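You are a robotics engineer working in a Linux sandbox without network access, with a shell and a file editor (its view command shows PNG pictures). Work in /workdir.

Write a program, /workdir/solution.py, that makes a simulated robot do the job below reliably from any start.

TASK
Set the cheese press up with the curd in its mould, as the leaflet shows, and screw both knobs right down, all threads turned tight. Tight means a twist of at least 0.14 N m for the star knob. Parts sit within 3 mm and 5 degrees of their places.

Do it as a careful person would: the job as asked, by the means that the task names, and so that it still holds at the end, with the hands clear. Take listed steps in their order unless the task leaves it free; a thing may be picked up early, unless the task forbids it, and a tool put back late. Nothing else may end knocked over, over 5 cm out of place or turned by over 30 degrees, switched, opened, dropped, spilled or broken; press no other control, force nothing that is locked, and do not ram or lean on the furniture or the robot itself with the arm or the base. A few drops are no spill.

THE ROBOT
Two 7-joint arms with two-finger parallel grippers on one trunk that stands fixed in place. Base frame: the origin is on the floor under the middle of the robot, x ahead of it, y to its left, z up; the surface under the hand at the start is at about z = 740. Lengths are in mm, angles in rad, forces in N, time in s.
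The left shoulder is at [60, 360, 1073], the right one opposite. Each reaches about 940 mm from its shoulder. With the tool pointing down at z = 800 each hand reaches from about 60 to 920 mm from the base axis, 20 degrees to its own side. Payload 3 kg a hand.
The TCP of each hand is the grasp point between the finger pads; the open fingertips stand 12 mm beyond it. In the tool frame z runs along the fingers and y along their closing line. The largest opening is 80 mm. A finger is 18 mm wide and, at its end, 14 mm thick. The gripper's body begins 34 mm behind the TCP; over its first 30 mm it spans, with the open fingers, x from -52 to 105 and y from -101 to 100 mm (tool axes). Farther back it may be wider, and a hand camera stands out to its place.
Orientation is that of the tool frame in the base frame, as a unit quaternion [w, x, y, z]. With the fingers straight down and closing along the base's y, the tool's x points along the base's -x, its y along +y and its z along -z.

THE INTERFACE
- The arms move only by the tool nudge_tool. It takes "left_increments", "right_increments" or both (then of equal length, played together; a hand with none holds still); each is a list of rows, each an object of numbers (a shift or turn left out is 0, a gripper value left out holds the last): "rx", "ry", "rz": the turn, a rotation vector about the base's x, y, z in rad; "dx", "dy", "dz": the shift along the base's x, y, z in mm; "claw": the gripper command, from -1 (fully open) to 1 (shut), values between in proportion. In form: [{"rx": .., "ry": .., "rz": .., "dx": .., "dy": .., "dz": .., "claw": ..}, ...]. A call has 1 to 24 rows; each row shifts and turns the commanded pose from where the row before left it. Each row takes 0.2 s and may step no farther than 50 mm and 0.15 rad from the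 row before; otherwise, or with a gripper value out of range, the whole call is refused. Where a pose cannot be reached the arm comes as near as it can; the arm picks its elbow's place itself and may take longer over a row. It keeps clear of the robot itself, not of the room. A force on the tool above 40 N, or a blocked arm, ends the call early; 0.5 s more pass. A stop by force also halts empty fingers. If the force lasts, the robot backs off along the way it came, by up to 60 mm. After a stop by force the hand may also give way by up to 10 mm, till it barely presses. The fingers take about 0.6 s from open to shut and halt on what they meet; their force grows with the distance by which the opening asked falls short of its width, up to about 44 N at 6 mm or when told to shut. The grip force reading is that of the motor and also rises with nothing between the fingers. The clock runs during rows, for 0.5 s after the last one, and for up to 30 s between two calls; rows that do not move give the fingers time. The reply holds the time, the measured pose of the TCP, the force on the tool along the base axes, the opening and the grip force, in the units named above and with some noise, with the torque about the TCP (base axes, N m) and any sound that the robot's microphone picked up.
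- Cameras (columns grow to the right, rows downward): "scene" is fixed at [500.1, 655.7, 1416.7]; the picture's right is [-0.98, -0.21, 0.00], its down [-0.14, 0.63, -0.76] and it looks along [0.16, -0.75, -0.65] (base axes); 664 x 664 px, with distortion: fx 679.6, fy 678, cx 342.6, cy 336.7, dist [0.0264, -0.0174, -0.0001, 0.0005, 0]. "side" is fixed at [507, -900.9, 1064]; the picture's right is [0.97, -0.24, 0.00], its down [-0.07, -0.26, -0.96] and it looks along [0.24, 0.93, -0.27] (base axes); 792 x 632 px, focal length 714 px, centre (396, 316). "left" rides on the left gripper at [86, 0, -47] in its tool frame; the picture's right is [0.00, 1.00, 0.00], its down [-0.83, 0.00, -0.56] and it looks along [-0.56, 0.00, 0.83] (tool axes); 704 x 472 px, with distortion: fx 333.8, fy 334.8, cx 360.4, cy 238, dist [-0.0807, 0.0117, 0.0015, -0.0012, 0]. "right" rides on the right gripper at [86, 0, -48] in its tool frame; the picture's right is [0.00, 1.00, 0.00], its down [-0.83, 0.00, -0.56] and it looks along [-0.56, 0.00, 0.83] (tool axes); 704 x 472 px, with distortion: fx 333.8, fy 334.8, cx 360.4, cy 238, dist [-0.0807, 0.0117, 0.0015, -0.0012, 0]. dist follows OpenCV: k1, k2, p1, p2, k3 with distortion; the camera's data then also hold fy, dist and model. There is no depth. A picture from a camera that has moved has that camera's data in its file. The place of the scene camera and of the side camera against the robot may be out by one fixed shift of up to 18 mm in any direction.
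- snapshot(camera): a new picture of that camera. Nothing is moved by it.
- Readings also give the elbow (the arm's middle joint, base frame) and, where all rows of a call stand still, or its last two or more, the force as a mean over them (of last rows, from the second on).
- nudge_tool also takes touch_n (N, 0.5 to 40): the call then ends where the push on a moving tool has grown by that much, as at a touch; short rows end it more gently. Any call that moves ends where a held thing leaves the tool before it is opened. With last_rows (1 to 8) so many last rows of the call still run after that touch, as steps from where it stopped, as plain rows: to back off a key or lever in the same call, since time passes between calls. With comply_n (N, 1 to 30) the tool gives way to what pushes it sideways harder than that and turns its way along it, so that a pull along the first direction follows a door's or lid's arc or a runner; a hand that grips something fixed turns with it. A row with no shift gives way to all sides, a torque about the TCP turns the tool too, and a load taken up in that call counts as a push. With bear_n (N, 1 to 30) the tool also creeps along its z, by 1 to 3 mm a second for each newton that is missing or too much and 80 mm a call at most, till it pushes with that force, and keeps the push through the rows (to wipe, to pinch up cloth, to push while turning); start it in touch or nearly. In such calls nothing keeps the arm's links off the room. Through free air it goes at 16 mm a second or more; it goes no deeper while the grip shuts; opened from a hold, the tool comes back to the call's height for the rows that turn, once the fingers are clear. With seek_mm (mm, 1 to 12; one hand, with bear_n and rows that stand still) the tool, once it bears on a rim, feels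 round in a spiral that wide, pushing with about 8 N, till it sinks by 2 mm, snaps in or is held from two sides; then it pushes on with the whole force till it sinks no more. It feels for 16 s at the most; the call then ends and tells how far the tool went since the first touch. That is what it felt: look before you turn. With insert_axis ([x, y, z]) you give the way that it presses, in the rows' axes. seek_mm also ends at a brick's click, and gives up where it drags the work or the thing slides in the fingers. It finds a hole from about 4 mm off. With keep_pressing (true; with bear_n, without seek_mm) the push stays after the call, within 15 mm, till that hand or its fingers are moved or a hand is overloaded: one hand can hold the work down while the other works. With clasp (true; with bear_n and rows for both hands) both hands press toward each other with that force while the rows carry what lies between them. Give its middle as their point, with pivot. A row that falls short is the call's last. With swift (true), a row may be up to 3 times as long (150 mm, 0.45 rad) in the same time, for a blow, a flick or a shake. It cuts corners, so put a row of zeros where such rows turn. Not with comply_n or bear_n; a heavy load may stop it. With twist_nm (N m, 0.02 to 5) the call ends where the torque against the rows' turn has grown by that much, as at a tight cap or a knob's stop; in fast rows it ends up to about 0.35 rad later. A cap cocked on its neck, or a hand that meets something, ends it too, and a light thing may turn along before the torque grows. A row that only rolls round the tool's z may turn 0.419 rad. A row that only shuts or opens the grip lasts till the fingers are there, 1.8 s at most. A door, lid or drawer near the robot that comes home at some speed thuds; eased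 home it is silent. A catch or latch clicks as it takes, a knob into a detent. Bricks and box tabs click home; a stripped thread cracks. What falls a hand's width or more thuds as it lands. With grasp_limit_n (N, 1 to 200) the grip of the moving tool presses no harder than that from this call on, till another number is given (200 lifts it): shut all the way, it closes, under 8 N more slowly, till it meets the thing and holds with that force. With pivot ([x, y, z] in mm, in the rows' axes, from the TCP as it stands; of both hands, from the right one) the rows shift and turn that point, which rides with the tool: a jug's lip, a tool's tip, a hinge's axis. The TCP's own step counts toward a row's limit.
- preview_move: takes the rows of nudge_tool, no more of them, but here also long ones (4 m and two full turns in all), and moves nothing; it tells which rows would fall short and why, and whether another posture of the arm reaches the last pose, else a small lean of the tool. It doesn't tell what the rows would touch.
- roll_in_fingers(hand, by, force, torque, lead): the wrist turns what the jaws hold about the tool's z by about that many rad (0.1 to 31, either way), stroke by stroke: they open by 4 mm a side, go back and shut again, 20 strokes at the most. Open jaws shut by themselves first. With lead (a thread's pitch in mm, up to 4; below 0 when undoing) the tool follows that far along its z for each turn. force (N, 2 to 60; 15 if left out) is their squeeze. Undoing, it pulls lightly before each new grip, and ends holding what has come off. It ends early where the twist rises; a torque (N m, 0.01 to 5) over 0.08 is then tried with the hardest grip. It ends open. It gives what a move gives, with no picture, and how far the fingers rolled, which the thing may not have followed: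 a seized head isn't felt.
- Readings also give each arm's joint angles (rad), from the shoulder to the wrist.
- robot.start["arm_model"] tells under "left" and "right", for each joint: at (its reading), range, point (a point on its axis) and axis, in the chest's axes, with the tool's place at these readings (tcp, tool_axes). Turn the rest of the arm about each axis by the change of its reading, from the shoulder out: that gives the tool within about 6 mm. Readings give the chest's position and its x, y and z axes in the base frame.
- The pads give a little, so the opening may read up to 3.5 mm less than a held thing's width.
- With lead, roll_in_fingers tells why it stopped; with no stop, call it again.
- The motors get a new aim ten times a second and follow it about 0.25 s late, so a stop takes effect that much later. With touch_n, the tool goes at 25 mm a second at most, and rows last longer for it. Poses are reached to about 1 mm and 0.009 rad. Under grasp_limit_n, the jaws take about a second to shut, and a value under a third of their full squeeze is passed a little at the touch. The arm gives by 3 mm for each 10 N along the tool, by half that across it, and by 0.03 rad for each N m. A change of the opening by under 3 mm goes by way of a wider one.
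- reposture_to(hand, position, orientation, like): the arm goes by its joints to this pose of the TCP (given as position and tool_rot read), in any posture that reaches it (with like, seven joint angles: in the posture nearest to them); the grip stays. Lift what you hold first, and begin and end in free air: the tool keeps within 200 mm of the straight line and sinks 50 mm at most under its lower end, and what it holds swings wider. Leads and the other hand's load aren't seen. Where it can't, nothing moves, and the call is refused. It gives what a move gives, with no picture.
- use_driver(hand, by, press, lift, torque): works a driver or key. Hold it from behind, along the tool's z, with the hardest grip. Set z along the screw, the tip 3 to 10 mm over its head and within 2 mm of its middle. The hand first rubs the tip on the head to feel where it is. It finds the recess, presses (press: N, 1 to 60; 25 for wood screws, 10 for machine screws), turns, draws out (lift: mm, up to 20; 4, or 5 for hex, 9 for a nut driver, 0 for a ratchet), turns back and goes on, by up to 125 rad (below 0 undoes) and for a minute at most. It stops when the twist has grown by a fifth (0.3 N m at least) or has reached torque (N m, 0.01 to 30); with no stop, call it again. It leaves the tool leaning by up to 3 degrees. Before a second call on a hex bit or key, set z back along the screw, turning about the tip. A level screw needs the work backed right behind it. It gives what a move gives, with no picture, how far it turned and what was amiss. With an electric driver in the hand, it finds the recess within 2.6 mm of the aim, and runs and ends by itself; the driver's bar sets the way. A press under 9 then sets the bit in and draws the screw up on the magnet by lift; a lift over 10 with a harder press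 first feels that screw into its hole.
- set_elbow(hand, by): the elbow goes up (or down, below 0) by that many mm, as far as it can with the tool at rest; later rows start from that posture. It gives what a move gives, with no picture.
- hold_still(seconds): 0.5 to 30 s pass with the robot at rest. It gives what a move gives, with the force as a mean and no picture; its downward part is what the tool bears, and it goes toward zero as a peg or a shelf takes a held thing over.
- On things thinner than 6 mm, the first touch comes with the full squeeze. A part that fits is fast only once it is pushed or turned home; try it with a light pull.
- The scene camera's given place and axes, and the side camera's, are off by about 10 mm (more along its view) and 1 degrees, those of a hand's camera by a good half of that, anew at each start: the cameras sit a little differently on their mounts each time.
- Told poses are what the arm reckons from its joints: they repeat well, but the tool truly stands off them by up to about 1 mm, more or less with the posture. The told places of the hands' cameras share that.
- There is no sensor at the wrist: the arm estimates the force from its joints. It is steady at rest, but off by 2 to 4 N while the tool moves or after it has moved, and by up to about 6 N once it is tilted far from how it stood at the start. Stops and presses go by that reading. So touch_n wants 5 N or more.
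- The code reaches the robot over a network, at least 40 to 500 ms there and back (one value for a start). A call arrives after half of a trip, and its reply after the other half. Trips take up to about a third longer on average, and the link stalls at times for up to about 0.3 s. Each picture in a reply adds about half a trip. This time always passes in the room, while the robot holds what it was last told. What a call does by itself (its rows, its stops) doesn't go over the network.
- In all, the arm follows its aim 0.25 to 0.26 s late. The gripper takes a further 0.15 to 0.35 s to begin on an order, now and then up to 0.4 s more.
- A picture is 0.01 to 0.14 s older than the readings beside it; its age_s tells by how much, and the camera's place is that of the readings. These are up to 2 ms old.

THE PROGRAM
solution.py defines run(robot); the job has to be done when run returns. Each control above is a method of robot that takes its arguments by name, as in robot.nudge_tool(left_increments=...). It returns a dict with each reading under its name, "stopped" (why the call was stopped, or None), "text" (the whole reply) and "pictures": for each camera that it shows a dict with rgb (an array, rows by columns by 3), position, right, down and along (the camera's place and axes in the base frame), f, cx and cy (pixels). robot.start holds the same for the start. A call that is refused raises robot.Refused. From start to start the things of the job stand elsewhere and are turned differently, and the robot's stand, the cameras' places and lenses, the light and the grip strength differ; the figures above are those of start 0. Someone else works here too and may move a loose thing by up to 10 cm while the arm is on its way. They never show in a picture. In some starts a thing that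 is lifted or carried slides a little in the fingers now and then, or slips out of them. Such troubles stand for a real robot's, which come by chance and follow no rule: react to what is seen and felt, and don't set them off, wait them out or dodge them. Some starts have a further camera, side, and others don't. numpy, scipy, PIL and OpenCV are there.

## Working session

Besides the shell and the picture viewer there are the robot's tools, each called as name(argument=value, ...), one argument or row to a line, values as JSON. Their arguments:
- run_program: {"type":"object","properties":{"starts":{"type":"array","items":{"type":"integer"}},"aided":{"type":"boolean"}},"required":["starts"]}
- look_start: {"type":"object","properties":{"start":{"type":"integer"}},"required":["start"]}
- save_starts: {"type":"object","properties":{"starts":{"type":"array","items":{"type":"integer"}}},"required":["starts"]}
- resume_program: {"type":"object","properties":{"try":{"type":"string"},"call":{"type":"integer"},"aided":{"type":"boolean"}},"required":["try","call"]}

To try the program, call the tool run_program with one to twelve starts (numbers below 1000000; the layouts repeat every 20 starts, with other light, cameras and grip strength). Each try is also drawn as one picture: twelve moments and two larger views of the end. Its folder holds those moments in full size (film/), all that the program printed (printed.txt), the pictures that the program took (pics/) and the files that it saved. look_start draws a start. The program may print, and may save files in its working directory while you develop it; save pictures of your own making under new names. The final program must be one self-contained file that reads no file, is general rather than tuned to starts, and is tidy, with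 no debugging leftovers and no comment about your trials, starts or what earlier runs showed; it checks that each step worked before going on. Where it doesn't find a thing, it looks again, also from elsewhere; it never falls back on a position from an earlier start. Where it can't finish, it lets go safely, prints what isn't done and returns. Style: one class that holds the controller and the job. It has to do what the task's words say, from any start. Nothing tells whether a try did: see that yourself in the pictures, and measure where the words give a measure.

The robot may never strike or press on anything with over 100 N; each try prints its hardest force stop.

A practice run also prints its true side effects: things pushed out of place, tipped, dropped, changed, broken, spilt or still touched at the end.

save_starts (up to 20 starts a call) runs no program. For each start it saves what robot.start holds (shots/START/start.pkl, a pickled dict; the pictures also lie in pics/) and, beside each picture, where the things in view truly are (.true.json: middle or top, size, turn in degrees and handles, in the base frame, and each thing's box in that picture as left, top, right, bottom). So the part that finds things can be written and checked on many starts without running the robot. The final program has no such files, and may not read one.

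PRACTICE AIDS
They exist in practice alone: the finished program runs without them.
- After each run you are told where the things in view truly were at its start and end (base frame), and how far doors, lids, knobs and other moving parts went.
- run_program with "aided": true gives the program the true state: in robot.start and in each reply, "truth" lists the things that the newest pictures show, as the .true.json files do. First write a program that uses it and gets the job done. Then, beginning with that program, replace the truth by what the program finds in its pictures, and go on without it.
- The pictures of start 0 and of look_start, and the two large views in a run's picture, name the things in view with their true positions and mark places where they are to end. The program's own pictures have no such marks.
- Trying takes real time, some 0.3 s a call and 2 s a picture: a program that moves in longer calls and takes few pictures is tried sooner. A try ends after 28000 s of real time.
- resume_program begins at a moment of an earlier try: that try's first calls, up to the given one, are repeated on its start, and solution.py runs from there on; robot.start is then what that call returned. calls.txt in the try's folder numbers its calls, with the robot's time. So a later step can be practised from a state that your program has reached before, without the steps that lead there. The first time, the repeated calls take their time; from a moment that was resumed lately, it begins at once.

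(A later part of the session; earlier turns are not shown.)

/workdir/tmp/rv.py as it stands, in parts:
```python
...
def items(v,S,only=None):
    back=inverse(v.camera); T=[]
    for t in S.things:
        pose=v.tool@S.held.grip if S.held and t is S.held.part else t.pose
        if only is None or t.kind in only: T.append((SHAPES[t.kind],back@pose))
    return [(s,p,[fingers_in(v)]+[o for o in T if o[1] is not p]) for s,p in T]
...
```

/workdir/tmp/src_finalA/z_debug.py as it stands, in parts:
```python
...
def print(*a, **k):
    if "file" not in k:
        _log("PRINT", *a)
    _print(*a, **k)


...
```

run_program(
  starts=[182,184,186,187,188,189,190,191,193,195,197,199],
)

```text
start 182: the program ran to its end; ended at 1658 s after 949 calls; force stops 0; side effects: none; picture: runs/030_start182/film.png
truly, at the start (base frame, mm): cheese press base middle [761.0, 24.0, 843.0], turned 0.0 degrees; whey tray middle [868.0, 339.0, 757.0], turned 172.0 degrees; cheese mould middle [801.0, 182.0, 780.0], turned 150.0 degrees; fresh curd middle [683.0, 342.0, 772.0], turned -87.0 degrees; cheese follower middle [673.0, 183.0, 762.0], turned 14.0 degrees; pusher block middle [624.0, -162.0, 757.0], turned 148.0 degrees; oak pressure bar middle [947.0, -380.0, 749.0], turned -115.0 degrees; red cross bar middle [785.0, -315.0, 754.0], turned -90.0 degrees; press spring middle [816.0, -110.0, 755.0], turned 129.0 degrees; brass collar middle [605.0, -40.0, 744.0], turned -111.0 degrees; press spring middle [605.0, -81.0, 755.0], turned 8.0 degrees; brass collar middle [777.0, -140.0, 744.0], turned 169.0 degrees; star knob middle [565.0, -256.0, 749.0], turned 144.0 degrees; star knob middle [650.0, -396.0, 757.0], turned -27.0 degrees; cheese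 mould board middle [761.0, 264.0, 744.0], turned -87.0 degrees; press spring board middle [750.0, -315.0, 750.0], turned -90.0 degrees
truly, at the end (base frame, mm): cheese press base middle [761.0, 25.0, 843.0], turned 0.0 degrees; whey tray middle [761.0, 14.0, 773.0], turned -1.0 degrees; cheese mould middle [762.0, 25.0, 800.0], turned 120.0 degrees; fresh curd middle [761.0, 25.0, 792.0], turned -117.0 degrees; cheese follower middle [763.0, 26.0, 830.0], turned -115.0 degrees; pusher block middle [762.0, 25.0, 841.0], turned 158.0 degrees; oak pressure bar middle [762.0, 25.0, 868.0], turned -179.0 degrees; red cross bar middle [761.0, 25.0, 913.0], turned 0.0 degrees; press spring middle [841.0, 25.0, 892.0], turned 49.0 degrees; brass collar middle [682.0, 24.0, 923.0], turned -111.0 degrees; press spring middle [682.0, 25.0, 892.0], turned 8.0 degrees; brass collar middle [842.0, 26.0, 923.0], turned 90.0 degrees; star knob middle [681.0, 25.0, 939.0], turned 163.0 degrees; star knob middle [841.0, 26.0, 939.0], turned 171.0 degrees; orange t-shirt middle [671.0, 511.0, 751.0], its own corners (two of the hem, then the upper outer ends) [[790.0, 535.0, 753.0], [788.0, 469.0, 749.0], [702.0, 441.0, 749.0], [703.0, 584.0, 751.0]], the middle of its top edge [796.0, 514.0, 748.0], 27% lying open
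Setback: the oak bar is not where it was
The press is set up and both knobs are tight.

start 184: the program ran to its end; ended at 1861 s after 1004 calls; force stops 0; side effects: none; picture: runs/030_start184/film.png
truly, at the start (base frame, mm): cheese press base middle [651.0, -69.0, 843.0], turned -10.0 degrees; whey tray middle [900.0, 318.0, 754.0], turned 148.0 degrees; cheese mould middle [837.0, 171.0, 780.0], turned 157.0 degrees; fresh curd middle [678.0, 349.0, 772.0], turned -94.0 degrees; cheese follower middle [639.0, 72.0, 754.0], turned -138.0 degrees; pusher block middle [877.0, -44.0, 757.0], turned -46.0 degrees; oak pressure bar middle [738.0, -496.0, 754.0], turned -102.0 degrees; red cross bar middle [566.0, -393.0, 746.0], turned -77.0 degrees; press spring middle [844.0, -402.0, 763.0], turned -107.0 degrees; brass collar middle [846.0, -251.0, 752.0], turned -76.0 degrees; press spring middle [668.0, -226.0, 763.0], turned -116.0 degrees; brass collar middle [592.0, -193.0, 744.0], turned -180.0 degrees; star knob middle [570.0, -255.0, 749.0], turned -176.0 degrees; star knob middle [781.0, -349.0, 757.0], turned 122.0 degrees; cheese mould board middle [747.0, 262.0, 744.0], turned -94.0 degrees; orange t-shirt middle [670.0, 511.0, 751.0], its own corners (two of the hem, then the upper outer ends) [[790.0, 535.0, 753.0], [788.0, 470.0, 749.0], [702.0, 441.0, 749.0], [703.0, 584.0, 751.0]], the middle of its top edge [795.0, 514.0, 748.0], 27% lying open
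truly, at the end (base frame, mm): cheese press base middle [653.0, 17.0, 843.0], turned 18.0 degrees; whey tray middle [657.0, 7.0, 773.0], turned 18.0 degrees; cheese mould middle [654.0, 17.0, 800.0], turned -36.0 degrees; fresh curd middle [653.0, 18.0, 792.0], turned -107.0 degrees; cheese follower middle [653.0, 17.0, 830.0], turned -121.0 degrees; pusher block middle [653.0, 17.0, 841.0], turned 141.0 degrees; oak pressure bar middle [653.0, 17.0, 868.0], turned -162.0 degrees; red cross bar middle [653.0, 17.0, 913.0], turned 18.0 degrees; press spring middle [730.0, 42.0, 892.0], turned -72.0 degrees; brass collar middle [730.0, 41.0, 923.0], turned -97.0 degrees; press spring middle [578.0, -7.0, 892.0], turned -75.0 degrees; brass collar middle [577.0, -7.0, 923.0], turned -173.0 degrees; star knob middle [577.0, -8.0, 939.0], turned -172.0 degrees; star knob middle [730.0, 42.0, 939.0], turned -2.0 degrees; orange t-shirt middle [670.0, 511.0, 751.0], its own corners (two of the hem, then the upper outer ends) [[790.0, 535.0, 753.0], [788.0, 470.0, 749.0], [702.0, 441.0, 749.0], [703.0, 584.0, 751.0]], the middle of its top edge [795.0, 514.0, 748.0], 27% lying open
Setback: the red bar is not where it was
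Setback: the knob does not get tight
The press is set up and both knobs are tight.

start 186: the program ran to its end; ended at 1514 s after 903 calls; force stops 0; side effects: none; picture: runs/030_start186/film.png
truly, at the start (base frame, mm): cheese press base middle [765.0, -90.0, 843.0], turned -90.0 degrees; whey tray middle [837.0, 251.0, 757.0], turned 6.0 degrees; cheese mould middle [866.0, 96.0, 778.0], turned -102.0 degrees; fresh curd middle [682.0, 297.0, 772.0], turned -94.0 degrees; cheese follower middle [623.0, -5.0, 754.0], turned -76.0 degrees; pusher block middle [878.0, -136.0, 757.0], turned -143.0 degrees; oak pressure bar middle [917.0, -402.0, 755.0], turned -24.0 degrees; red cross bar middle [747.0, -447.0, 754.0], turned -87.0 degrees; press spring middle [832.0, -497.0, 755.0], turned 178.0 degrees; brass collar middle [591.0, -266.0, 744.0], turned -1.0 degrees; press spring middle [593.0, -346.0, 755.0], turned -176.0 degrees; brass collar middle [648.0, -579.0, 744.0], turned 52.0 degrees; star knob middle [650.0, -266.0, 757.0], turned 84.0 degrees; star knob middle [622.0, -494.0, 749.0], turned 13.0 degrees; cheese mould board middle [752.0, 210.0, 744.0], turned -94.0 degrees; press spring board middle [760.0, -342.0, 750.0], turned -91.0 degrees
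truly, at the end (base frame, mm): cheese press base middle [647.0, -93.0, 843.0], turned -144.0 degrees; whey tray middle [640.0, -84.0, 773.0], turned -143.0 degrees; cheese mould middle [647.0, -92.0, 800.0], turned 24.0 degrees; fresh curd middle [646.0, -92.0, 792.0], turned -157.0 degrees; cheese follower middle [647.0, -92.0, 830.0], turned -110.0 degrees; pusher block middle [648.0, -92.0, 841.0], turned -7.0 degrees; oak pressure bar middle [648.0, -93.0, 868.0], turned -143.0 degrees; red cross bar middle [647.0, -93.0, 913.0], turned 36.0 degrees; press spring middle [583.0, -141.0, 892.0], turned 54.0 degrees; brass collar middle [711.0, -46.0, 923.0], turned -13.0 degrees; press spring middle [711.0, -46.0, 892.0], turned -110.0 degrees; brass collar middle [583.0, -141.0, 923.0], turned 89.0 degrees; star knob middle [711.0, -46.0, 939.0], turned 46.0 degrees; star knob middle [583.0, -141.0, 939.0], turned -3.0 degrees; orange t-shirt middle [670.0, 461.0, 751.0], its own corners (two of the hem, then the upper outer ends) [[790.0, 485.0, 753.0], [788.0, 420.0, 749.0], [702.0, 391.0, 749.0], [703.0, 534.0, 751.0]], the middle of its top edge [795.0, 464.0, 748.0], 27% lying open; press spring board middle [760.0, -342.0, 750.0], turned -91.0 degrees
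Setback: the left arm was stopped: stopped in row 10 (left hand): the held thing left the tool; the commanded pose is now the measured one
Setback: the tray is not where it was
The press is set up and both knobs are tight.

start 187: the program ran to its end; ended at 1403 s after 845 calls; force stops 0; side effects: none; picture: runs/030_start187/film.png
truly, at the start (base frame, mm): cheese press base middle [795.0, 54.0, 843.0], turned -82.0 degrees; whey tray middle [827.0, 395.0, 757.0], turned -103.0 degrees; cheese mould middle [748.0, 233.0, 780.0], turned 106.0 degrees; fresh curd middle [675.0, 427.0, 772.0], turned -90.0 degrees; cheese follower middle [577.0, 403.0, 754.0], turned -61.0 degrees; pusher block middle [584.0, 163.0, 757.0], turned -19.0 degrees; oak pressure bar middle [792.0, -160.0, 757.0], turned 3.0 degrees; red cross bar middle [763.0, -310.0, 754.0], turned -90.0 degrees; press spring middle [603.0, 78.0, 755.0], turned -75.0 degrees; brass collar middle [826.0, -347.0, 744.0], turned 85.0 degrees; press spring middle [673.0, -378.0, 755.0], turned 19.0 degrees; brass collar middle [681.0, -261.0, 752.0], turned 89.0 degrees; star knob middle [574.0, -161.0, 749.0], turned -74.0 degrees; star knob middle [563.0, -363.0, 749.0], turned -173.0 degrees; cheese mould board middle [750.0, 345.0, 744.0], turned -90.0 degrees; press spring board middle [750.0, -215.0, 750.0], turned -90.0 degrees
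truly, at the end (base frame, mm): cheese press base middle [795.0, 55.0, 843.0], turned -82.0 degrees; whey tray middle [785.0, 53.0, 773.0], turned -82.0 degrees; cheese mould middle [796.0, 54.0, 800.0], turned 95.0 degrees; fresh curd middle [798.0, 54.0, 792.0], turned -141.0 degrees; cheese follower middle [796.0, 53.0, 830.0], turned 174.0 degrees; pusher block middle [797.0, 53.0, 841.0], turned -81.0 degrees; oak pressure bar middle [795.0, 55.0, 868.0], turned 98.0 degrees; red cross bar middle [795.0, 55.0, 913.0], turned 98.0 degrees; press spring middle [783.0, 133.0, 892.0], turned -147.0 degrees; brass collar middle [807.0, -24.0, 923.0], turned -174.0 degrees; press spring middle [807.0, -24.0, 892.0], turned -153.0 degrees; brass collar middle [784.0, 134.0, 923.0], turned -74.0 degrees; star knob middle [784.0, 134.0, 939.0], turned -42.0 degrees; star knob middle [807.0, -24.0, 939.0], turned 48.0 degrees; orange t-shirt middle [670.0, 611.0, 751.0], its own corners (two of the hem, then the upper outer ends) [[790.0, 635.0, 753.0], [788.0, 570.0, 749.0], [702.0, 541.0, 749.0], [703.0, 684.0, 751.0]], the middle of its top edge [795.0, 614.0, 748.0], 27% lying open; cheese mould board middle [750.0, 345.0, 744.0], turned -90.0 degrees
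Setback: the follower is not where it was
The press is set up and both knobs are tight.

start 188: the program ran to its end; ended at 1546 s after 789 calls; force stops 0; side effects: none; picture: runs/030_start188/film.png
truly, at the start (base frame, mm): cheese press base middle [718.0, 5.0, 843.0], turned 92.0 degrees; whey tray middle [579.0, 237.0, 753.0], turned -110.0 degrees; cheese mould middle [720.0, 178.0, 780.0], turned -133.0 degrees; fresh curd middle [675.0, 377.0, 772.0], turned -90.0 degrees; cheese follower middle [817.0, 206.0, 762.0], turned -38.0 degrees; pusher block middle [603.0, 390.0, 757.0], turned 78.0 degrees; oak pressure bar middle [890.0, -316.0, 756.0], turned 129.0 degrees; red cross bar middle [773.0, -262.0, 754.0], turned -93.0 degrees; press spring middle [865.0, -92.0, 755.0], turned 111.0 degrees; brass collar middle [651.0, -252.0, 752.0], turned 29.0 degrees; press spring middle [552.0, -280.0, 755.0], turned 58.0 degrees; brass collar middle [693.0, -419.0, 744.0], turned 129.0 degrees; star knob middle [572.0, -204.0, 749.0], turned 116.0 degrees; star knob middle [626.0, -319.0, 757.0], turned 11.0 degrees; press spring board middle [750.0, -265.0, 750.0], turned -90.0 degrees; cheese mould board middle [750.0, 295.0, 744.0], turned -90.0 degrees
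truly, at the end (base frame, mm): cheese press base middle [611.0, 1.0, 843.0], turned 42.0 degrees; whey tray middle [618.0, -7.0, 773.0], turned 42.0 degrees; cheese mould middle [611.0, 1.0, 800.0], turned -131.0 degrees; fresh curd middle [610.0, 0.0, 792.0], turned -88.0 degrees; cheese follower middle [611.0, 2.0, 830.0], turned 113.0 degrees; pusher block middle [611.0, 2.0, 841.0], turned 81.0 degrees; oak pressure bar middle [611.0, 2.0, 868.0], turned 43.0 degrees; red cross bar middle [610.0, 1.0, 913.0], turned -138.0 degrees; press spring middle [671.0, 56.0, 892.0], turned 34.0 degrees; brass collar middle [552.0, -53.0, 923.0], turned 51.0 degrees; press spring middle [552.0, -52.0, 892.0], turned 110.0 degrees; brass collar middle [670.0, 54.0, 923.0], turned -148.0 degrees; star knob middle [552.0, -52.0, 939.0], turned 122.0 degrees; star knob middle [671.0, 55.0, 939.0], turned 43.0 degrees; orange t-shirt middle [671.0, 561.0, 751.0], its own corners (two of the hem, then the upper outer ends) [[790.0, 585.0, 753.0], [788.0, 519.0, 749.0], [702.0, 491.0, 749.0], [703.0, 634.0, 751.0]], the middle of its top edge [796.0, 564.0, 748.0], 27% lying open
The press is set up and both knobs are tight.

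start 189: the program ran to its end; ended at 1639 s after 836 calls; force stops 0; side effects: none; picture: runs/030_start189/film.png
truly, at the start (base frame, mm): cheese press base middle [696.0, -60.0, 843.0], turned -74.0 degrees; whey tray middle [888.0, 328.0, 755.0], turned -167.0 degrees; cheese mould middle [797.0, 188.0, 780.0], turned 121.0 degrees; fresh curd middle [675.0, 327.0, 772.0], turned -90.0 degrees; cheese follower middle [572.0, 134.0, 754.0], turned -84.0 degrees; pusher block middle [792.0, 103.0, 762.0], turned 115.0 degrees; oak pressure bar middle [831.0, -206.0, 757.0], turned 90.0 degrees; red cross bar middle [785.0, -315.0, 754.0], turned -90.0 degrees; press spring middle [882.0, -181.0, 755.0], turned 58.0 degrees; brass collar middle [819.0, -473.0, 744.0], turned -111.0 degrees; press spring middle [751.0, -324.0, 763.0], turned 77.0 degrees; brass collar middle [565.0, -293.0, 744.0], turned 24.0 degrees; star knob middle [634.0, -302.0, 757.0], turned -69.0 degrees; star knob middle [604.0, -375.0, 750.0], turned -120.0 degrees; cheese mould board middle [750.0, 245.0, 744.0], turned -90.0 degrees; press spring board middle [750.0, -315.0, 750.0], turned -90.0 degrees
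truly, at the end (base frame, mm): cheese press base middle [695.0, -6.0, 843.0], turned -76.0 degrees; whey tray middle [684.0, -8.0, 773.0], turned -76.0 degrees; cheese mould middle [694.0, -6.0, 800.0], turned 85.0 degrees; fresh curd middle [693.0, -6.0, 792.0], turned -126.0 degrees; cheese follower middle [694.0, -7.0, 830.0], turned -100.0 degrees; pusher block middle [694.0, -7.0, 841.0], turned 32.0 degrees; oak pressure bar middle [694.0, -6.0, 868.0], turned -76.0 degrees; red cross bar middle [694.0, -7.0, 913.0], turned -76.0 degrees; press spring middle [676.0, 71.0, 892.0], turned -177.0 degrees; brass collar middle [714.0, -84.0, 923.0], turned 143.0 degrees; press spring middle [714.0, -83.0, 892.0], turned 130.0 degrees; brass collar middle [676.0, 71.0, 923.0], turned 27.0 degrees; star knob middle [675.0, 72.0, 939.0], turned -56.0 degrees; star knob middle [714.0, -84.0, 939.0], turned -127.0 degrees; orange t-shirt middle [671.0, 511.0, 751.0], its own corners (two of the hem, then the upper outer ends) [[790.0, 535.0, 753.0], [788.0, 469.0, 749.0], [702.0, 441.0, 749.0], [703.0, 584.0, 751.0]], the middle of its top edge [796.0, 514.0, 748.0], 27% lying open
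Setback: the collar is not where it was
The press is set up and both knobs are tight.

start 190: the program ran to its end; ended at 1522 s after 823 calls; force stops 0; side effects: none; picture: runs/030_start190/film.png
truly, at the start (base frame, mm): cheese press base middle [778.0, 22.0, 843.0], turned 89.0 degrees; whey tray middle [887.0, 378.0, 756.0], turned -159.0 degrees; cheese mould middle [855.0, 223.0, 780.0], turned -30.0 degrees; fresh curd middle [578.0, 306.0, 764.0], turned 149.0 degrees; cheese follower middle [588.0, 87.0, 754.0], turned -158.0 degrees; pusher block middle [584.0, 166.0, 757.0], turned 16.0 degrees; oak pressure bar middle [592.0, -207.0, 753.0], turned 98.0 degrees; red cross bar middle [675.0, -428.0, 746.0], turned -24.0 degrees; press spring middle [690.0, -172.0, 763.0], turned -9.0 degrees; brass collar middle [710.0, -249.0, 752.0], turned 30.0 degrees; press spring middle [778.0, -173.0, 763.0], turned 100.0 degrees; brass collar middle [612.0, -66.0, 744.0], turned 19.0 degrees; star knob middle [660.0, -225.0, 757.0], turned -90.0 degrees; star knob middle [793.0, -278.0, 757.0], turned 100.0 degrees; press spring board middle [750.0, -265.0, 750.0], turned -90.0 degrees; cheese mould board middle [752.0, 299.0, 744.0], turned -89.0 degrees
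truly, at the end (base frame, mm): cheese press base middle [779.0, 22.0, 843.0], turned 90.0 degrees; whey tray middle [790.0, 21.0, 773.0], turned 89.0 degrees; cheese mould middle [780.0, 22.0, 800.0], turned -70.0 degrees; fresh curd middle [778.0, 22.0, 792.0], turned 159.0 degrees; cheese follower middle [779.0, 21.0, 830.0], turned -178.0 degrees; pusher block middle [780.0, 21.0, 841.0], turned -64.0 degrees; oak pressure bar middle [778.0, 21.0, 868.0], turned 90.0 degrees; red cross bar middle [779.0, 21.0, 913.0], turned -90.0 degrees; press spring middle [779.0, 102.0, 892.0], turned 71.0 degrees; brass collar middle [779.0, 102.0, 923.0], turned -130.0 degrees; press spring middle [778.0, -58.0, 892.0], turned -142.0 degrees; brass collar middle [779.0, -58.0, 923.0], turned 177.0 degrees; star knob middle [778.0, -58.0, 939.0], turned 100.0 degrees; star knob middle [779.0, 102.0, 939.0], turned 60.0 degrees; orange t-shirt middle [670.0, 561.0, 751.0], its own corners (two of the hem, then the upper outer ends) [[790.0, 585.0, 753.0], [788.0, 520.0, 749.0], [702.0, 491.0, 749.0], [703.0, 634.0, 751.0]], the middle of its top edge [795.0, 564.0, 748.0], 27% lying open
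The press is set up and both knobs are tight.

start 191: the program ran to its end; ended at 1685 s after 952 calls; force stops 0; side effects: none; picture: runs/030_start191/film.png
truly, at the start (base frame, mm): cheese press base middle [785.0, -83.0, 843.0], turned 97.0 degrees; whey tray middle [906.0, 281.0, 754.0], turned 74.0 degrees; cheese mould middle [843.0, 117.0, 780.0], turned 24.0 degrees; fresh curd middle [675.0, 277.0, 772.0], turned -90.0 degrees; cheese follower middle [609.0, 156.0, 759.0], turned 144.0 degrees; pusher block middle [618.0, -178.0, 757.0], turned 144.0 degrees; oak pressure bar middle [670.0, -526.0, 749.0], turned -3.0 degrees; red cross bar middle [785.0, -365.0, 754.0], turned -90.0 degrees; press spring middle [859.0, -227.0, 755.0], turned -160.0 degrees; brass collar middle [819.0, -493.0, 744.0], turned 117.0 degrees; press spring middle [672.0, -232.0, 755.0], turned 114.0 degrees; brass collar middle [926.0, -346.0, 744.0], turned 85.0 degrees; star knob middle [566.0, -289.0, 749.0], turned -70.0 degrees; star knob middle [643.0, -374.0, 757.0], turned 145.0 degrees; press spring board middle [750.0, -365.0, 750.0], turned -90.0 degrees
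truly, at the end (base frame, mm): cheese press base middle [693.0, -92.0, 843.0], turned 47.0 degrees; whey tray middle [700.0, -100.0, 773.0], turned 47.0 degrees; cheese mould middle [693.0, -92.0, 800.0], turned 61.0 degrees; fresh curd middle [692.0, -91.0, 792.0], turned 117.0 degrees; cheese follower middle [693.0, -92.0, 830.0], turned -148.0 degrees; pusher block middle [693.0, -92.0, 841.0], turned -149.0 degrees; oak pressure bar middle [694.0, -92.0, 868.0], turned -133.0 degrees; red cross bar middle [692.0, -92.0, 913.0], turned 47.0 degrees; press spring middle [747.0, -34.0, 892.0], turned 179.0 degrees; brass collar middle [747.0, -33.0, 923.0], turned -40.0 degrees; press spring middle [639.0, -151.0, 892.0], turned 0.0 degrees; brass collar middle [639.0, -151.0, 923.0], turned -42.0 degrees; star knob middle [639.0, -151.0, 939.0], turned -72.0 degrees; star knob middle [747.0, -33.0, 939.0], turned 177.0 degrees; orange t-shirt middle [671.0, 461.0, 751.0], its own corners (two of the hem, then the upper outer ends) [[790.0, 485.0, 753.0], [788.0, 419.0, 749.0], [702.0, 391.0, 749.0], [703.0, 534.0, 751.0]], the middle of its top edge [796.0, 464.0, 748.0], 27% lying open; press spring board middle [750.0, -366.0, 750.0], turned -90.0 degrees
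Setback: the right arm was stopped: stopped in row 3 (right hand): the held thing left the tool; the commanded pose is now the measured one
Setback: the collar is not where it was
The press is set up and both knobs are tight.

start 193: the program ran to its end; ended at 1576 s after 848 calls; force stops 0; side effects: none; picture: runs/030_start193/film.png
truly, at the start (base frame, mm): cheese press base middle [755.0, 1.0, 843.0], turned -177.0 degrees; whey tray middle [808.0, 417.0, 757.0], turned -93.0 degrees; cheese mould middle [766.0, 243.0, 780.0], turned -166.0 degrees; fresh curd middle [686.0, 449.0, 772.0], turned -93.0 degrees; cheese follower middle [607.0, 358.0, 758.0], turned -41.0 degrees; pusher block middle [632.0, 159.0, 757.0], turned 57.0 degrees; oak pressure bar middle [912.0, -204.0, 755.0], turned -4.0 degrees; red cross bar middle [576.0, 24.0, 746.0], turned 113.0 degrees; press spring middle [796.0, -355.0, 755.0], turned 137.0 degrees; brass collar middle [570.0, -182.0, 744.0], turned -145.0 degrees; press spring middle [809.0, 101.0, 755.0], turned 172.0 degrees; brass collar middle [665.0, -224.0, 752.0], turned -91.0 degrees; star knob middle [720.0, -287.0, 757.0], turned -85.0 degrees; star knob middle [582.0, -311.0, 749.0], turned 155.0 degrees; press spring board middle [750.0, -215.0, 750.0], turned -90.0 degrees; cheese mould board middle [757.0, 364.0, 744.0], turned -93.0 degrees
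truly, at the end (base frame, mm): cheese press base middle [756.0, 2.0, 843.0], turned -177.0 degrees; whey tray middle [755.0, 13.0, 773.0], turned -177.0 degrees; cheese mould middle [755.0, 1.0, 800.0], turned -133.0 degrees; fresh curd middle [756.0, 2.0, 792.0], turned 51.0 degrees; cheese follower middle [755.0, 1.0, 830.0], turned 103.0 degrees; pusher block middle [756.0, 2.0, 841.0], turned -130.0 degrees; oak pressure bar middle [756.0, 2.0, 868.0], turned 3.0 degrees; red cross bar middle [755.0, 2.0, 913.0], turned -176.0 degrees; press spring middle [676.0, -2.0, 892.0], turned -169.0 degrees; brass collar middle [675.0, -3.0, 923.0], turned -132.0 degrees; press spring middle [835.0, 6.0, 892.0], turned -175.0 degrees; brass collar middle [836.0, 7.0, 923.0], turned 102.0 degrees; star knob middle [835.0, 6.0, 939.0], turned 174.0 degrees; star knob middle [676.0, -3.0, 939.0], turned -177.0 degrees; orange t-shirt middle [671.0, 611.0, 751.0], its own corners (two of the hem, then the upper outer ends) [[790.0, 635.0, 753.0], [788.0, 569.0, 749.0], [702.0, 541.0, 749.0], [703.0, 684.0, 751.0]], the middle of its top edge [796.0, 614.0, 748.0], 27% lying open; cheese mould board middle [757.0, 364.0, 744.0], turned -93.0 degrees
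The press is set up and both knobs are tight.

start 195: the program ran to its end; ended at 1581 s after 893 calls; force stops 0; side effects: none; picture: runs/030_start195/film.png
truly, at the start (base frame, mm): cheese press base middle [686.0, 75.0, 843.0], turned 7.0 degrees; whey tray middle [800.0, 386.0, 757.0], turned -92.0 degrees; cheese mould middle [839.0, 233.0, 780.0], turned 126.0 degrees; fresh curd middle [677.0, 417.0, 772.0], turned -92.0 degrees; cheese follower middle [598.0, 226.0, 758.0], turned 26.0 degrees; pusher block middle [599.0, 464.0, 757.0], turned 113.0 degrees; oak pressure bar middle [688.0, -420.0, 749.0], turned 21.0 degrees; red cross bar middle [845.0, -222.0, 754.0], turned -174.0 degrees; press spring middle [783.0, -112.0, 763.0], turned -5.0 degrees; brass collar middle [585.0, -117.0, 744.0], turned -155.0 degrees; press spring middle [873.0, 33.0, 755.0], turned 57.0 degrees; brass collar middle [819.0, -107.0, 752.0], turned -5.0 degrees; star knob middle [695.0, -74.0, 749.0], turned -146.0 degrees; star knob middle [610.0, -240.0, 750.0], turned -22.0 degrees; press spring board middle [750.0, -215.0, 750.0], turned -90.0 degrees; cheese mould board middle [750.0, 333.0, 744.0], turned -92.0 degrees
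truly, at the end (base frame, mm): cheese press base middle [637.0, -10.0, 843.0], turned -10.0 degrees; whey tray middle [635.0, -20.0, 773.0], turned -10.0 degrees; cheese mould middle [637.0, -10.0, 800.0], turned 146.0 degrees; fresh curd middle [637.0, -9.0, 792.0], turned -132.0 degrees; cheese follower middle [636.0, -9.0, 830.0], turned -4.0 degrees; pusher block middle [636.0, -9.0, 841.0], turned 54.0 degrees; oak pressure bar middle [637.0, -10.0, 868.0], turned -10.0 degrees; red cross bar middle [636.0, -10.0, 913.0], turned -10.0 degrees; press spring middle [558.0, 4.0, 892.0], turned -124.0 degrees; brass collar middle [558.0, 4.0, 923.0], turned -175.0 degrees; press spring middle [715.0, -24.0, 892.0], turned 179.0 degrees; brass collar middle [716.0, -24.0, 923.0], turned -155.0 degrees; star knob middle [558.0, 4.0, 939.0], turned -170.0 degrees; star knob middle [715.0, -24.0, 939.0], turned -29.0 degrees; orange t-shirt middle [671.0, 611.0, 751.0], its own corners (two of the hem, then the upper outer ends) [[790.0, 635.0, 753.0], [788.0, 569.0, 749.0], [702.0, 541.0, 749.0], [703.0, 684.0, 751.0]], the middle of its top edge [796.0, 614.0, 748.0], 27% lying open; cheese mould board middle [750.0, 333.0, 744.0], turned -92.0 degrees
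Setback: the tray does not go in
The press is set up and both knobs are tight.

start 197: the program ran to its end; ended at 1724 s after 871 calls; force stops 0; side effects: none; picture: runs/030_start197/film.png
truly, at the start (base frame, mm): cheese press base middle [765.0, -39.0, 843.0], turned -88.0 degrees; whey tray middle [729.0, 202.0, 757.0], turned 119.0 degrees; cheese mould middle [874.0, 136.0, 778.0], turned 89.0 degrees; fresh curd middle [575.0, 271.0, 764.0], turned -123.0 degrees; cheese follower middle [596.0, 60.0, 754.0], turned 39.0 degrees; pusher block middle [877.0, 32.0, 757.0], turned 166.0 degrees; oak pressure bar middle [905.0, -348.0, 755.0], turned 147.0 degrees; red cross bar middle [785.0, -315.0, 754.0], turned -90.0 degrees; press spring middle [557.0, -380.0, 755.0], turned -62.0 degrees; brass collar middle [788.0, -181.0, 744.0], turned -5.0 degrees; press spring middle [582.0, -424.0, 755.0], turned -176.0 degrees; brass collar middle [625.0, -191.0, 749.0], turned -71.0 degrees; star knob middle [561.0, -272.0, 749.0], turned -140.0 degrees; star knob middle [665.0, -310.0, 757.0], turned 44.0 degrees; cheese mould board middle [750.0, 245.0, 744.0], turned -90.0 degrees; press spring board middle [750.0, -315.0, 750.0], turned -90.0 degrees
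truly, at the end (base frame, mm): cheese press base middle [660.0, -61.0, 843.0], turned -18.0 degrees; whey tray middle [657.0, -71.0, 773.0], turned -19.0 degrees; cheese mould middle [661.0, -61.0, 800.0], turned -160.0 degrees; fresh curd middle [661.0, -61.0, 792.0], turned -32.0 degrees; cheese follower middle [661.0, -62.0, 830.0], turned 130.0 degrees; pusher block middle [661.0, -62.0, 841.0], turned -92.0 degrees; oak pressure bar middle [659.0, -62.0, 868.0], turned -19.0 degrees; red cross bar middle [662.0, -61.0, 913.0], turned 162.0 degrees; press spring middle [584.0, -36.0, 892.0], turned -18.0 degrees; brass collar middle [736.0, -87.0, 923.0], turned -79.0 degrees; press spring middle [736.0, -86.0, 892.0], turned -115.0 degrees; brass collar middle [585.0, -37.0, 923.0], turned -135.0 degrees; star knob middle [585.0, -36.0, 939.0], turned -118.0 degrees; star knob middle [736.0, -87.0, 939.0], turned 52.0 degrees; orange t-shirt middle [670.0, 511.0, 751.0], its own corners (two of the hem, then the upper outer ends) [[790.0, 535.0, 753.0], [788.0, 470.0, 749.0], [702.0, 441.0, 749.0], [703.0, 584.0, 751.0]], the middle of its top edge [795.0, 514.0, 748.0], 27% lying open
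The press is set up and both knobs are tight.

start 199: the program ran to its end; ended at 1302 s after 804 calls; force stops 0; side effects: none; picture: runs/030_start199/film.png
truly, at the start (base frame, mm): cheese press base middle [759.0, 12.0, 843.0], turned 64.0 degrees; whey tray middle [914.0, 300.0, 754.0], turned 91.0 degrees; cheese mould middle [701.0, 202.0, 780.0], turned 47.0 degrees; fresh curd middle [675.0, 377.0, 772.0], turned -90.0 degrees; cheese follower middle [598.0, 282.0, 758.0], turned -4.0 degrees; pusher block middle [590.0, 63.0, 757.0], turned -76.0 degrees; oak pressure bar middle [893.0, -350.0, 754.0], turned 91.0 degrees; red cross bar middle [785.0, -265.0, 754.0], turned -90.0 degrees; press spring middle [611.0, -101.0, 755.0], turned 111.0 degrees; brass collar middle [675.0, -247.0, 752.0], turned -90.0 degrees; press spring middle [737.0, -423.0, 755.0], turned -173.0 degrees; brass collar middle [604.0, -377.0, 744.0], turned 8.0 degrees; star knob middle [570.0, -152.0, 749.0], turned -149.0 degrees; star knob middle [570.0, -285.0, 749.0], turned -109.0 degrees; cheese mould board middle [750.0, 295.0, 744.0], turned -90.0 degrees; press spring board middle [750.0, -265.0, 750.0], turned -90.0 degrees
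truly, at the end (base frame, mm): cheese press base middle [759.0, 12.0, 843.0], turned 64.0 degrees; whey tray middle [769.0, 7.0, 773.0], turned 64.0 degrees; cheese mould middle [760.0, 11.0, 800.0], turned -29.0 degrees; fresh curd middle [759.0, 13.0, 792.0], turned 115.0 degrees; cheese follower middle [760.0, 12.0, 830.0], turned -156.0 degrees; pusher block middle [760.0, 11.0, 841.0], turned 158.0 degrees; oak pressure bar middle [758.0, 11.0, 868.0], turned -116.0 degrees; red cross bar middle [759.0, 13.0, 913.0], turned -116.0 degrees; press spring middle [724.0, -60.0, 892.0], turned 137.0 degrees; brass collar middle [723.0, -60.0, 923.0], turned -87.0 degrees; press spring middle [794.0, 85.0, 892.0], turned -19.0 degrees; brass collar middle [794.0, 84.0, 923.0], turned -148.0 degrees; star knob middle [724.0, -60.0, 939.0], turned -126.0 degrees; star knob middle [794.0, 84.0, 939.0], turned 54.0 degrees; orange t-shirt middle [670.0, 561.0, 751.0], its own corners (two of the hem, then the upper outer ends) [[790.0, 585.0, 753.0], [788.0, 520.0, 749.0], [702.0, 491.0, 749.0], [703.0, 634.0, 751.0]], the middle of its top edge [795.0, 564.0, 748.0], 27% lying open
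Setback: the follower is not where it was
The press is set up and both knobs are tight.
```

```bash
cd /workdir && ls runs/030_start184 runs/030_start184/film | head -40 && tail -n 60 runs/030_start184/calls.txt | cut -c1-260
```

```text
runs/030_start184:
calls.txt
film
film.png
pics
printed.txt
solution.py

runs/030_start184/film:
00_0s.png
01_48s.png
02_113s.png
03_181s.png
04_287s.png
05_451s.png
06_621s.png
07_868s.png
08_1072s.png
09_1322s.png
10_1553s.png
11_1861s.png
945 1776.0 s nudge_tool
946 1777.0 s nudge_tool
947 1778.4 s nudge_tool
948 1779.4 s nudge_tool
949 1780.4 s nudge_tool
950 1781.7 s nudge_tool
951 1783.0 s hold_still
952 1783.3 s snapshot
953 1786.0 s nudge_tool
954 1787.3 s hold_still
955 1787.6 s snapshot
956 1789.8 s nudge_tool
957 1791.2 s nudge_tool
958 1792.7 s nudge_tool
959 1793.8 s nudge_tool
960 1795.1 s hold_still
961 1795.4 s snapshot
962 1797.7 s nudge_tool
963 1799.1 s nudge_tool
964 1801.0 s nudge_tool
965 1803.5 s nudge_tool
966 1804.8 s hold_still
967 1805.1 s snapshot
968 1807.3 s nudge_tool
969 1808.8 s nudge_tool
970 1810.2 s nudge_tool
971 1811.2 s nudge_tool
972 1812.5 s hold_still
973 1812.8 s snapshot
974 1815.2 s nudge_tool
975 1816.7 s nudge_tool
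976 1817.9 s nudge_tool
977 1818.9 s nudge_tool
978 1820.2 s hold_still
979 1820.5 s snapshot
980 1822.7 s nudge_tool
981 1825.5 s nudge_tool
982 1826.8 s nudge_tool
983 1830.8 s nudge_tool
984 1832.1 s hold_still
985 1832.4 s snapshot
986 1834.1 s nudge_tool
987 1835.3 s nudge_tool
988 1836.7 s nudge_tool
989 1837.7 s nudge_tool
990 1839.0 s hold_still
991 1839.3 s snapshot
992 1840.7 s nudge_tool
993 1842.6 s nudge_tool
994 1844.0 s nudge_tool
995 1845.4 s nudge_tool
996 1846.5 s nudge_tool
997 1847.8 s hold_still
998 1848.1 s snapshot
999 1850.4 s nudge_tool
1000 1851.7 s hold_still
1001 1852.0 s snapshot
1002 1853.4 s nudge_tool
1003 1859.0 s nudge_tool
1004 1860.8 s nudge_tool
```

View /workdir/runs/030_start184/film.png

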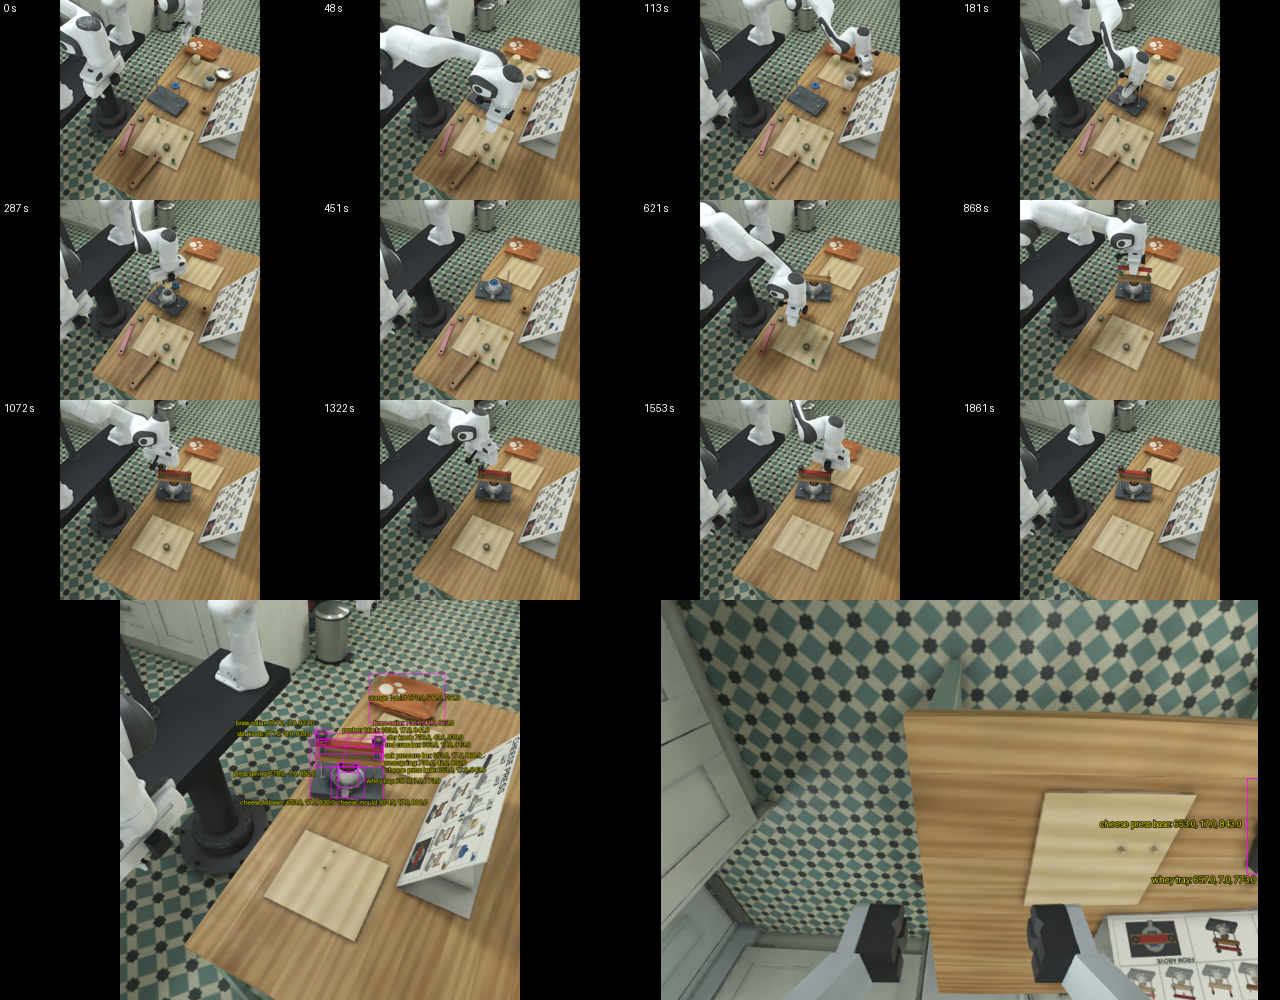

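```bash
cd /workdir && cat > tmp/chk30.py <<'EOF'
import math
# base, tray, mould, curd, follower, pusher, oak, red, springs, collars, knobs: (x, y, turned)
R={
182:[(761,25,0),(761,14,-1),(762,25),(761,25),(763,26),(762,25),(762,25,-179),(761,25,0),(841,25),(682,25),(682,24),(842,26),(681,25),(841,26)],
184:[(653,17,18),(657,7,18),(654,17),(653,18),(653,17),(653,17),(653,17,-162),(653,17,18),(730,42),(578,-7),(730,41),(577,-7),(577,-8),(730,42)],
186:[(647,-93,-144),(640,-84,-143),(647,-92),(646,-92),(647,-92),(648,-92),(648,-93,-143),(647,-93,36),(583,-141),(711,-46),(711,-46),(583,-141),(711,-46),(583,-141)],
187:[(795,55,-82),(785,53,-82),(796,54),(798,54),(796,53),(797,53),(795,55,98),(795,55,98),(783,133),(807,-24),(807,-24),(784,134),(784,134),(807,-24)],
188:[(611,1,42),(618,-7,42),(611,1),(610,0),(611,2),(611,2),(611,2,43),(610,1,-138),(671,56),(552,-52),(552,-53),(670,54),(552,-52),(671,55)],
189:[(695,-6,-76),(684,-8,-76),(694,-6),(693,-6),(694,-7),(694,-7),(694,-6,-76),(694,-7,-76),(676,71),(714,-83),(714,-84),(676,71),(675,72),(714,-84)],
190:[(779,22,90),(790,21,89),(780,22),(778,22),(779,21),(780,21),(778,21,90),(779,21,-90),(779,102),(778,-58),(779,102),(779,-58),(778,-58),(779,102)],
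191:[(693,-92,47),(700,-100,47),(693,-92),(692,-91),(693,-92),(693,-92),(694,-92,-133),(692,-92,47),(747,-34),(639,-151),(747,-33),(639,-151),(639,-151),(747,-33)],
193:[(756,2,-177),(755,13,-177),(755,1),(756,2),(755,1),(756,2),(756,2,3),(755,2,-176),(676,-2),(835,6),(675,-3),(836,7),(835,6),(676,-3)],
195:[(637,-10,-10),(635,-20,-10),(637,-10),(637,-9),(636,-9),(636,-9),(637,-10,-10),(636,-10,-10),(558,4),(715,-24),(558,4),(716,-24),(558,4),(715,-24)],
197:[(660,-61,-18),(657,-71,-19),(661,-61),(661,-61),(661,-62),(661,-62),(659,-62,-19),(662,-61,162),(584,-36),(736,-86),(736,-87),(585,-37),(585,-36),(736,-87)],
199:[(759,12,64),(769,7,64),(760,11),(759,13),(760,12),(760,11),(758,11,-116),(759,13,-116),(724,-60),(794,85),(723,-60),(794,84),(724,-60),(794,84)]}
N='tray mould curd follower pusher oak red spring spring collar collar knob knob'.split()
for s,(b,*P) in R.items():
    c,n=math.cos(math.radians(b[2])),math.sin(math.radians(b[2])); E=[];A=[]
    for k,p in zip(N,P):
        dx,dy=p[0]-b[0],p[1]-b[1]; u,v=c*dx+n*dy,-n*dx+c*dy
        if k=='tray': v+=10.7
        if k in('spring','collar','knob'): u=abs(u)-80
        E.append((round(math.hypot(u,v),1),k))
        if len(p)==3: m=360 if k=='tray' else 180; A.append(abs((p[2]-b[2]+m/2)%m-m/2))
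    print(s,'worst',sorted(E)[::-1][:2],'angle',max(A),'curd to mould',round(math.dist(P[1],P[2]),1))
EOF
python3 tmp/chk30.py; cmp solution.py runs/030_start184/solution.py && echo same; grep -v "travel\|straighten\|route\|^\s*$" runs/029_start167/log.txt | awk -F'[][]' '$2>=160 && $2<=215' | cut -c1-200 | head -70
```

```text
182 worst [(2.2, 'follower'), (1.4, 'collar')] angle 1.0 curd to mould 1.0
184 worst [(1.3, 'spring'), (1.2, 'collar')] angle 0.0 curd to mould 1.4
186 worst [(1.4, 'pusher'), (1.4, 'curd')] angle 1.0 curd to mould 1.0
187 worst [(3.2, 'curd'), (2.8, 'pusher')] angle 0.0 curd to mould 2.0
188 worst [(1.6, 'spring'), (1.4, 'curd')] angle 1.0 curd to mould 1.4
189 worst [(2.0, 'curd'), (1.4, 'red')] angle 0.0 curd to mould 1.0
190 worst [(1.4, 'pusher'), (1.4, 'oak')] angle 1.0 curd to mould 2.0
191 worst [(1.4, 'curd'), (1.1, 'tray')] angle 0.0 curd to mould 1.4
193 worst [(1.4, 'mould'), (1.4, 'follower')] angle 1.0 curd to mould 1.4
195 worst [(1.4, 'pusher'), (1.4, 'follower')] angle 0.0 curd to mould 1.0
197 worst [(2.0, 'red'), (1.4, 'pusher')] angle 1.0 curd to mould 0.0
199 worst [(1.4, 'pusher'), (1.4, 'oak')] angle 0.0 curd to mould 2.2
same
[164]     settle mould n1 [748.6 232.3 748.3] h-0.0 t0.0 0.72 0.58
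[164]     fit_standing mould n1 0.72 [0. 0. 0.][ 0. -0. -0.]
[167]     settle mould n2 [748.6 232.3 748.1] h0.0 t0.0 0.71 0.60
[167]     fit_standing mould n1 0.71 [-0.  0. -0.][-0. -0. -0.]
[169]     shut w 63.6 g 20.3
[172]     fit_held mould 0.37 [ 0.6  -0.2   0.78][ 0.4  1.2 -0. ]
[172] == ('mould', 0) held=True t=358.0 cpu=105
[173]   insert
[177]     fit_held mould 0.29 [8.65 0.56 4.54][-0.3 14.3  1. ]
[177] PRINT Setback: the mould does not show in the fingers
[177] == ('mould', 0) held=True t=367.6 cpu=107
[178]   insert
[182]     fit_held mould 0.28 [9.16 0.44 4.35][-0.2 14.3  1. ]
[182] PRINT Setback: the mould does not show in the fingers
[182] == ('mould', 0) held=True t=374.5 cpu=108
[183]   put_aside
[185]   ! nudge_tool stopped in row 6 (left hand): the held thing left the tool; the commanded pose is now the measured one ['heard: thud'] [800.8, 122.8, 1011.0] F [-1.3, -0.2, -0.8] w 13.3
[185] PRINT Setback: the left arm was stopped: stopped in row 6 (left hand): the held thing left the tool; the commanded pose is now the measured one
[185] == ('mould', 0) held=True t=381.0 cpu=108
[186]     let go [-66.7  14.9 218.8] h99.3 t0.3 F [-2.0, 1.6, -0.5]
[187] PRINT Setback: the mould is not where it was
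[187] == ('mould', 0) held=False t=384.2 cpu=108
[187]   search mould
[204]     settle mould n4 [761.   70.1 761.5] h-0.0 t0.2 0.31 0.37
[204]     settle mould n4 [910.7 243.8 741. ] h-0.0 t0.3 0.24 0.17
[204]     settle mould n4 [767.1  76.1 738.6] h0.0 t0.1 0.33 0.27
[204]     settle mould n4 [757.8  70.3 762.5] h0.0 t0.1 0.30 0.35
[204]     settle mould n4 [904.2 242.8 743.6] h0.4 t9.5 0.25 0.25
[204]     settle mould n4 [600.5 596.7 740.1] h-0.0 t0.1 0.27 0.22
[204]     settle mould n4 [913.7 166.5 747.7] h-0.0 t0.2 0.23 0.45
[204]     settle mould n4 [600.6 597.2 740.1] h0.0 t0.0 0.27 0.22
[204]     settle mould n4 [752.8  76.6 795.6] h-15.8 t89.9 0.28 0.66
[204]     settle mould n4 [929.1  58.1 780.6] h90.1 t90.1 0.34 0.68
[204]     settle mould n4 [584.8 590.5 771.6] h-123.9 t90.1 0.25 0.38
[204]     settle mould n4 [586.5 595.5 772.2] h-135.0 t90.0 0.16 0.38
[204]     settle mould n4 [929.2  84.4 779.7] h-89.4 t90.0 0.41 0.68
[204]     sure mould [761.   70.1 761.5] h-0.0 t0.2 0.31 0.37 False
[204]     sure mould [767.1  76.1 738.6] h0.0 t0.1 0.33 0.27 False
[204]     sure mould [752.8  76.6 795.6] h-15.8 t89.9 0.28 0.66 False
[204]     sure mould [584.8 590.5 771.6] h-123.9 t90.1 0.25 0.38 False
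[204]     detect_anyhow mould n4 [767.1  76.1 738.6] h0.0 t0.1 0.33 0.27; [761.   70.1 761.5] h-0.0 t0.2 0.31 0.37; [752.8  76.6 795.6] h-15.8 t89.9 0.28 0.66; [584.8 590.5 771.6] h-123.9 t90.1 0.25 0
```

View /workdir/runs/030_start187/film.png

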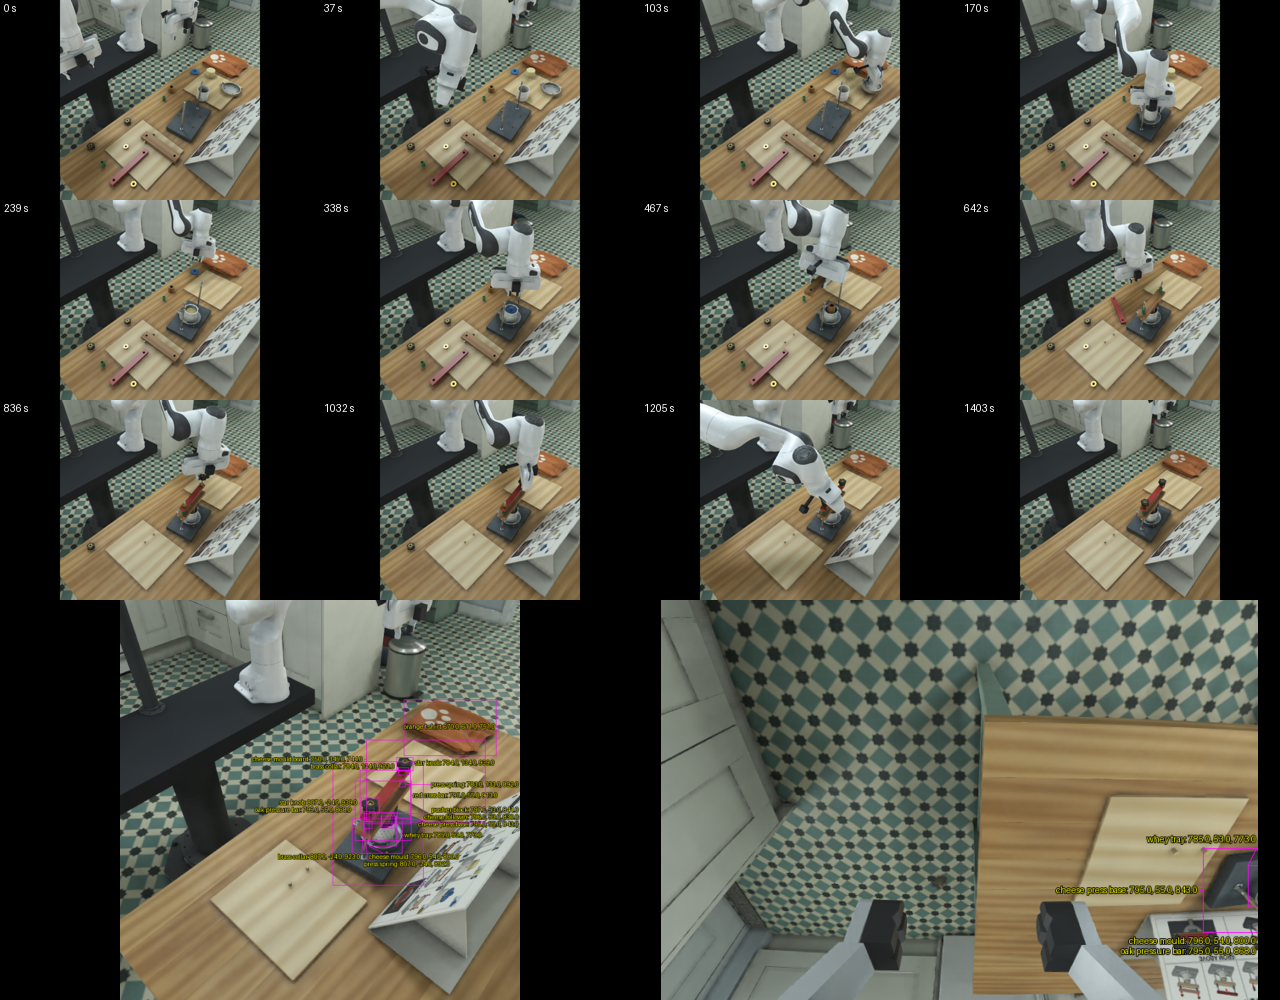

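```bash
cd /workdir && cmp solution.py runs/030_start199/solution.py && echo "identical to the tested file"; grep -c "^class " solution.py; grep -n "^import\|^from" solution.py; grep -niE "debug|todo|trial|practice|aided|truth|layout|start [0-9]|run [0-9]|\bopen\(|imwrite|imread|np\.(load|save)" solution.py; python3 - <<'EOF'
import ast,re
s=open('solution.py').read(); t=ast.parse(s)
names=[n.name for n in ast.walk(t) if isinstance(n,ast.FunctionDef)]
print('unused:',[n for n in names if len(re.findall(r'\b'+n+r'\b',s))<2 and not n.startswith('__')])
EOF
```

```text
identical to the tested file
1
7:import collections
8:import contextlib
9:import itertools
10:import math
11:from types import SimpleNamespace as Record
13:import cv2
14:import numpy as np
15:from numpy.linalg import inv as inverse
16:from scipy.optimize import linprog
17:from scipy.spatial.transform import Rotation
unused: []
```

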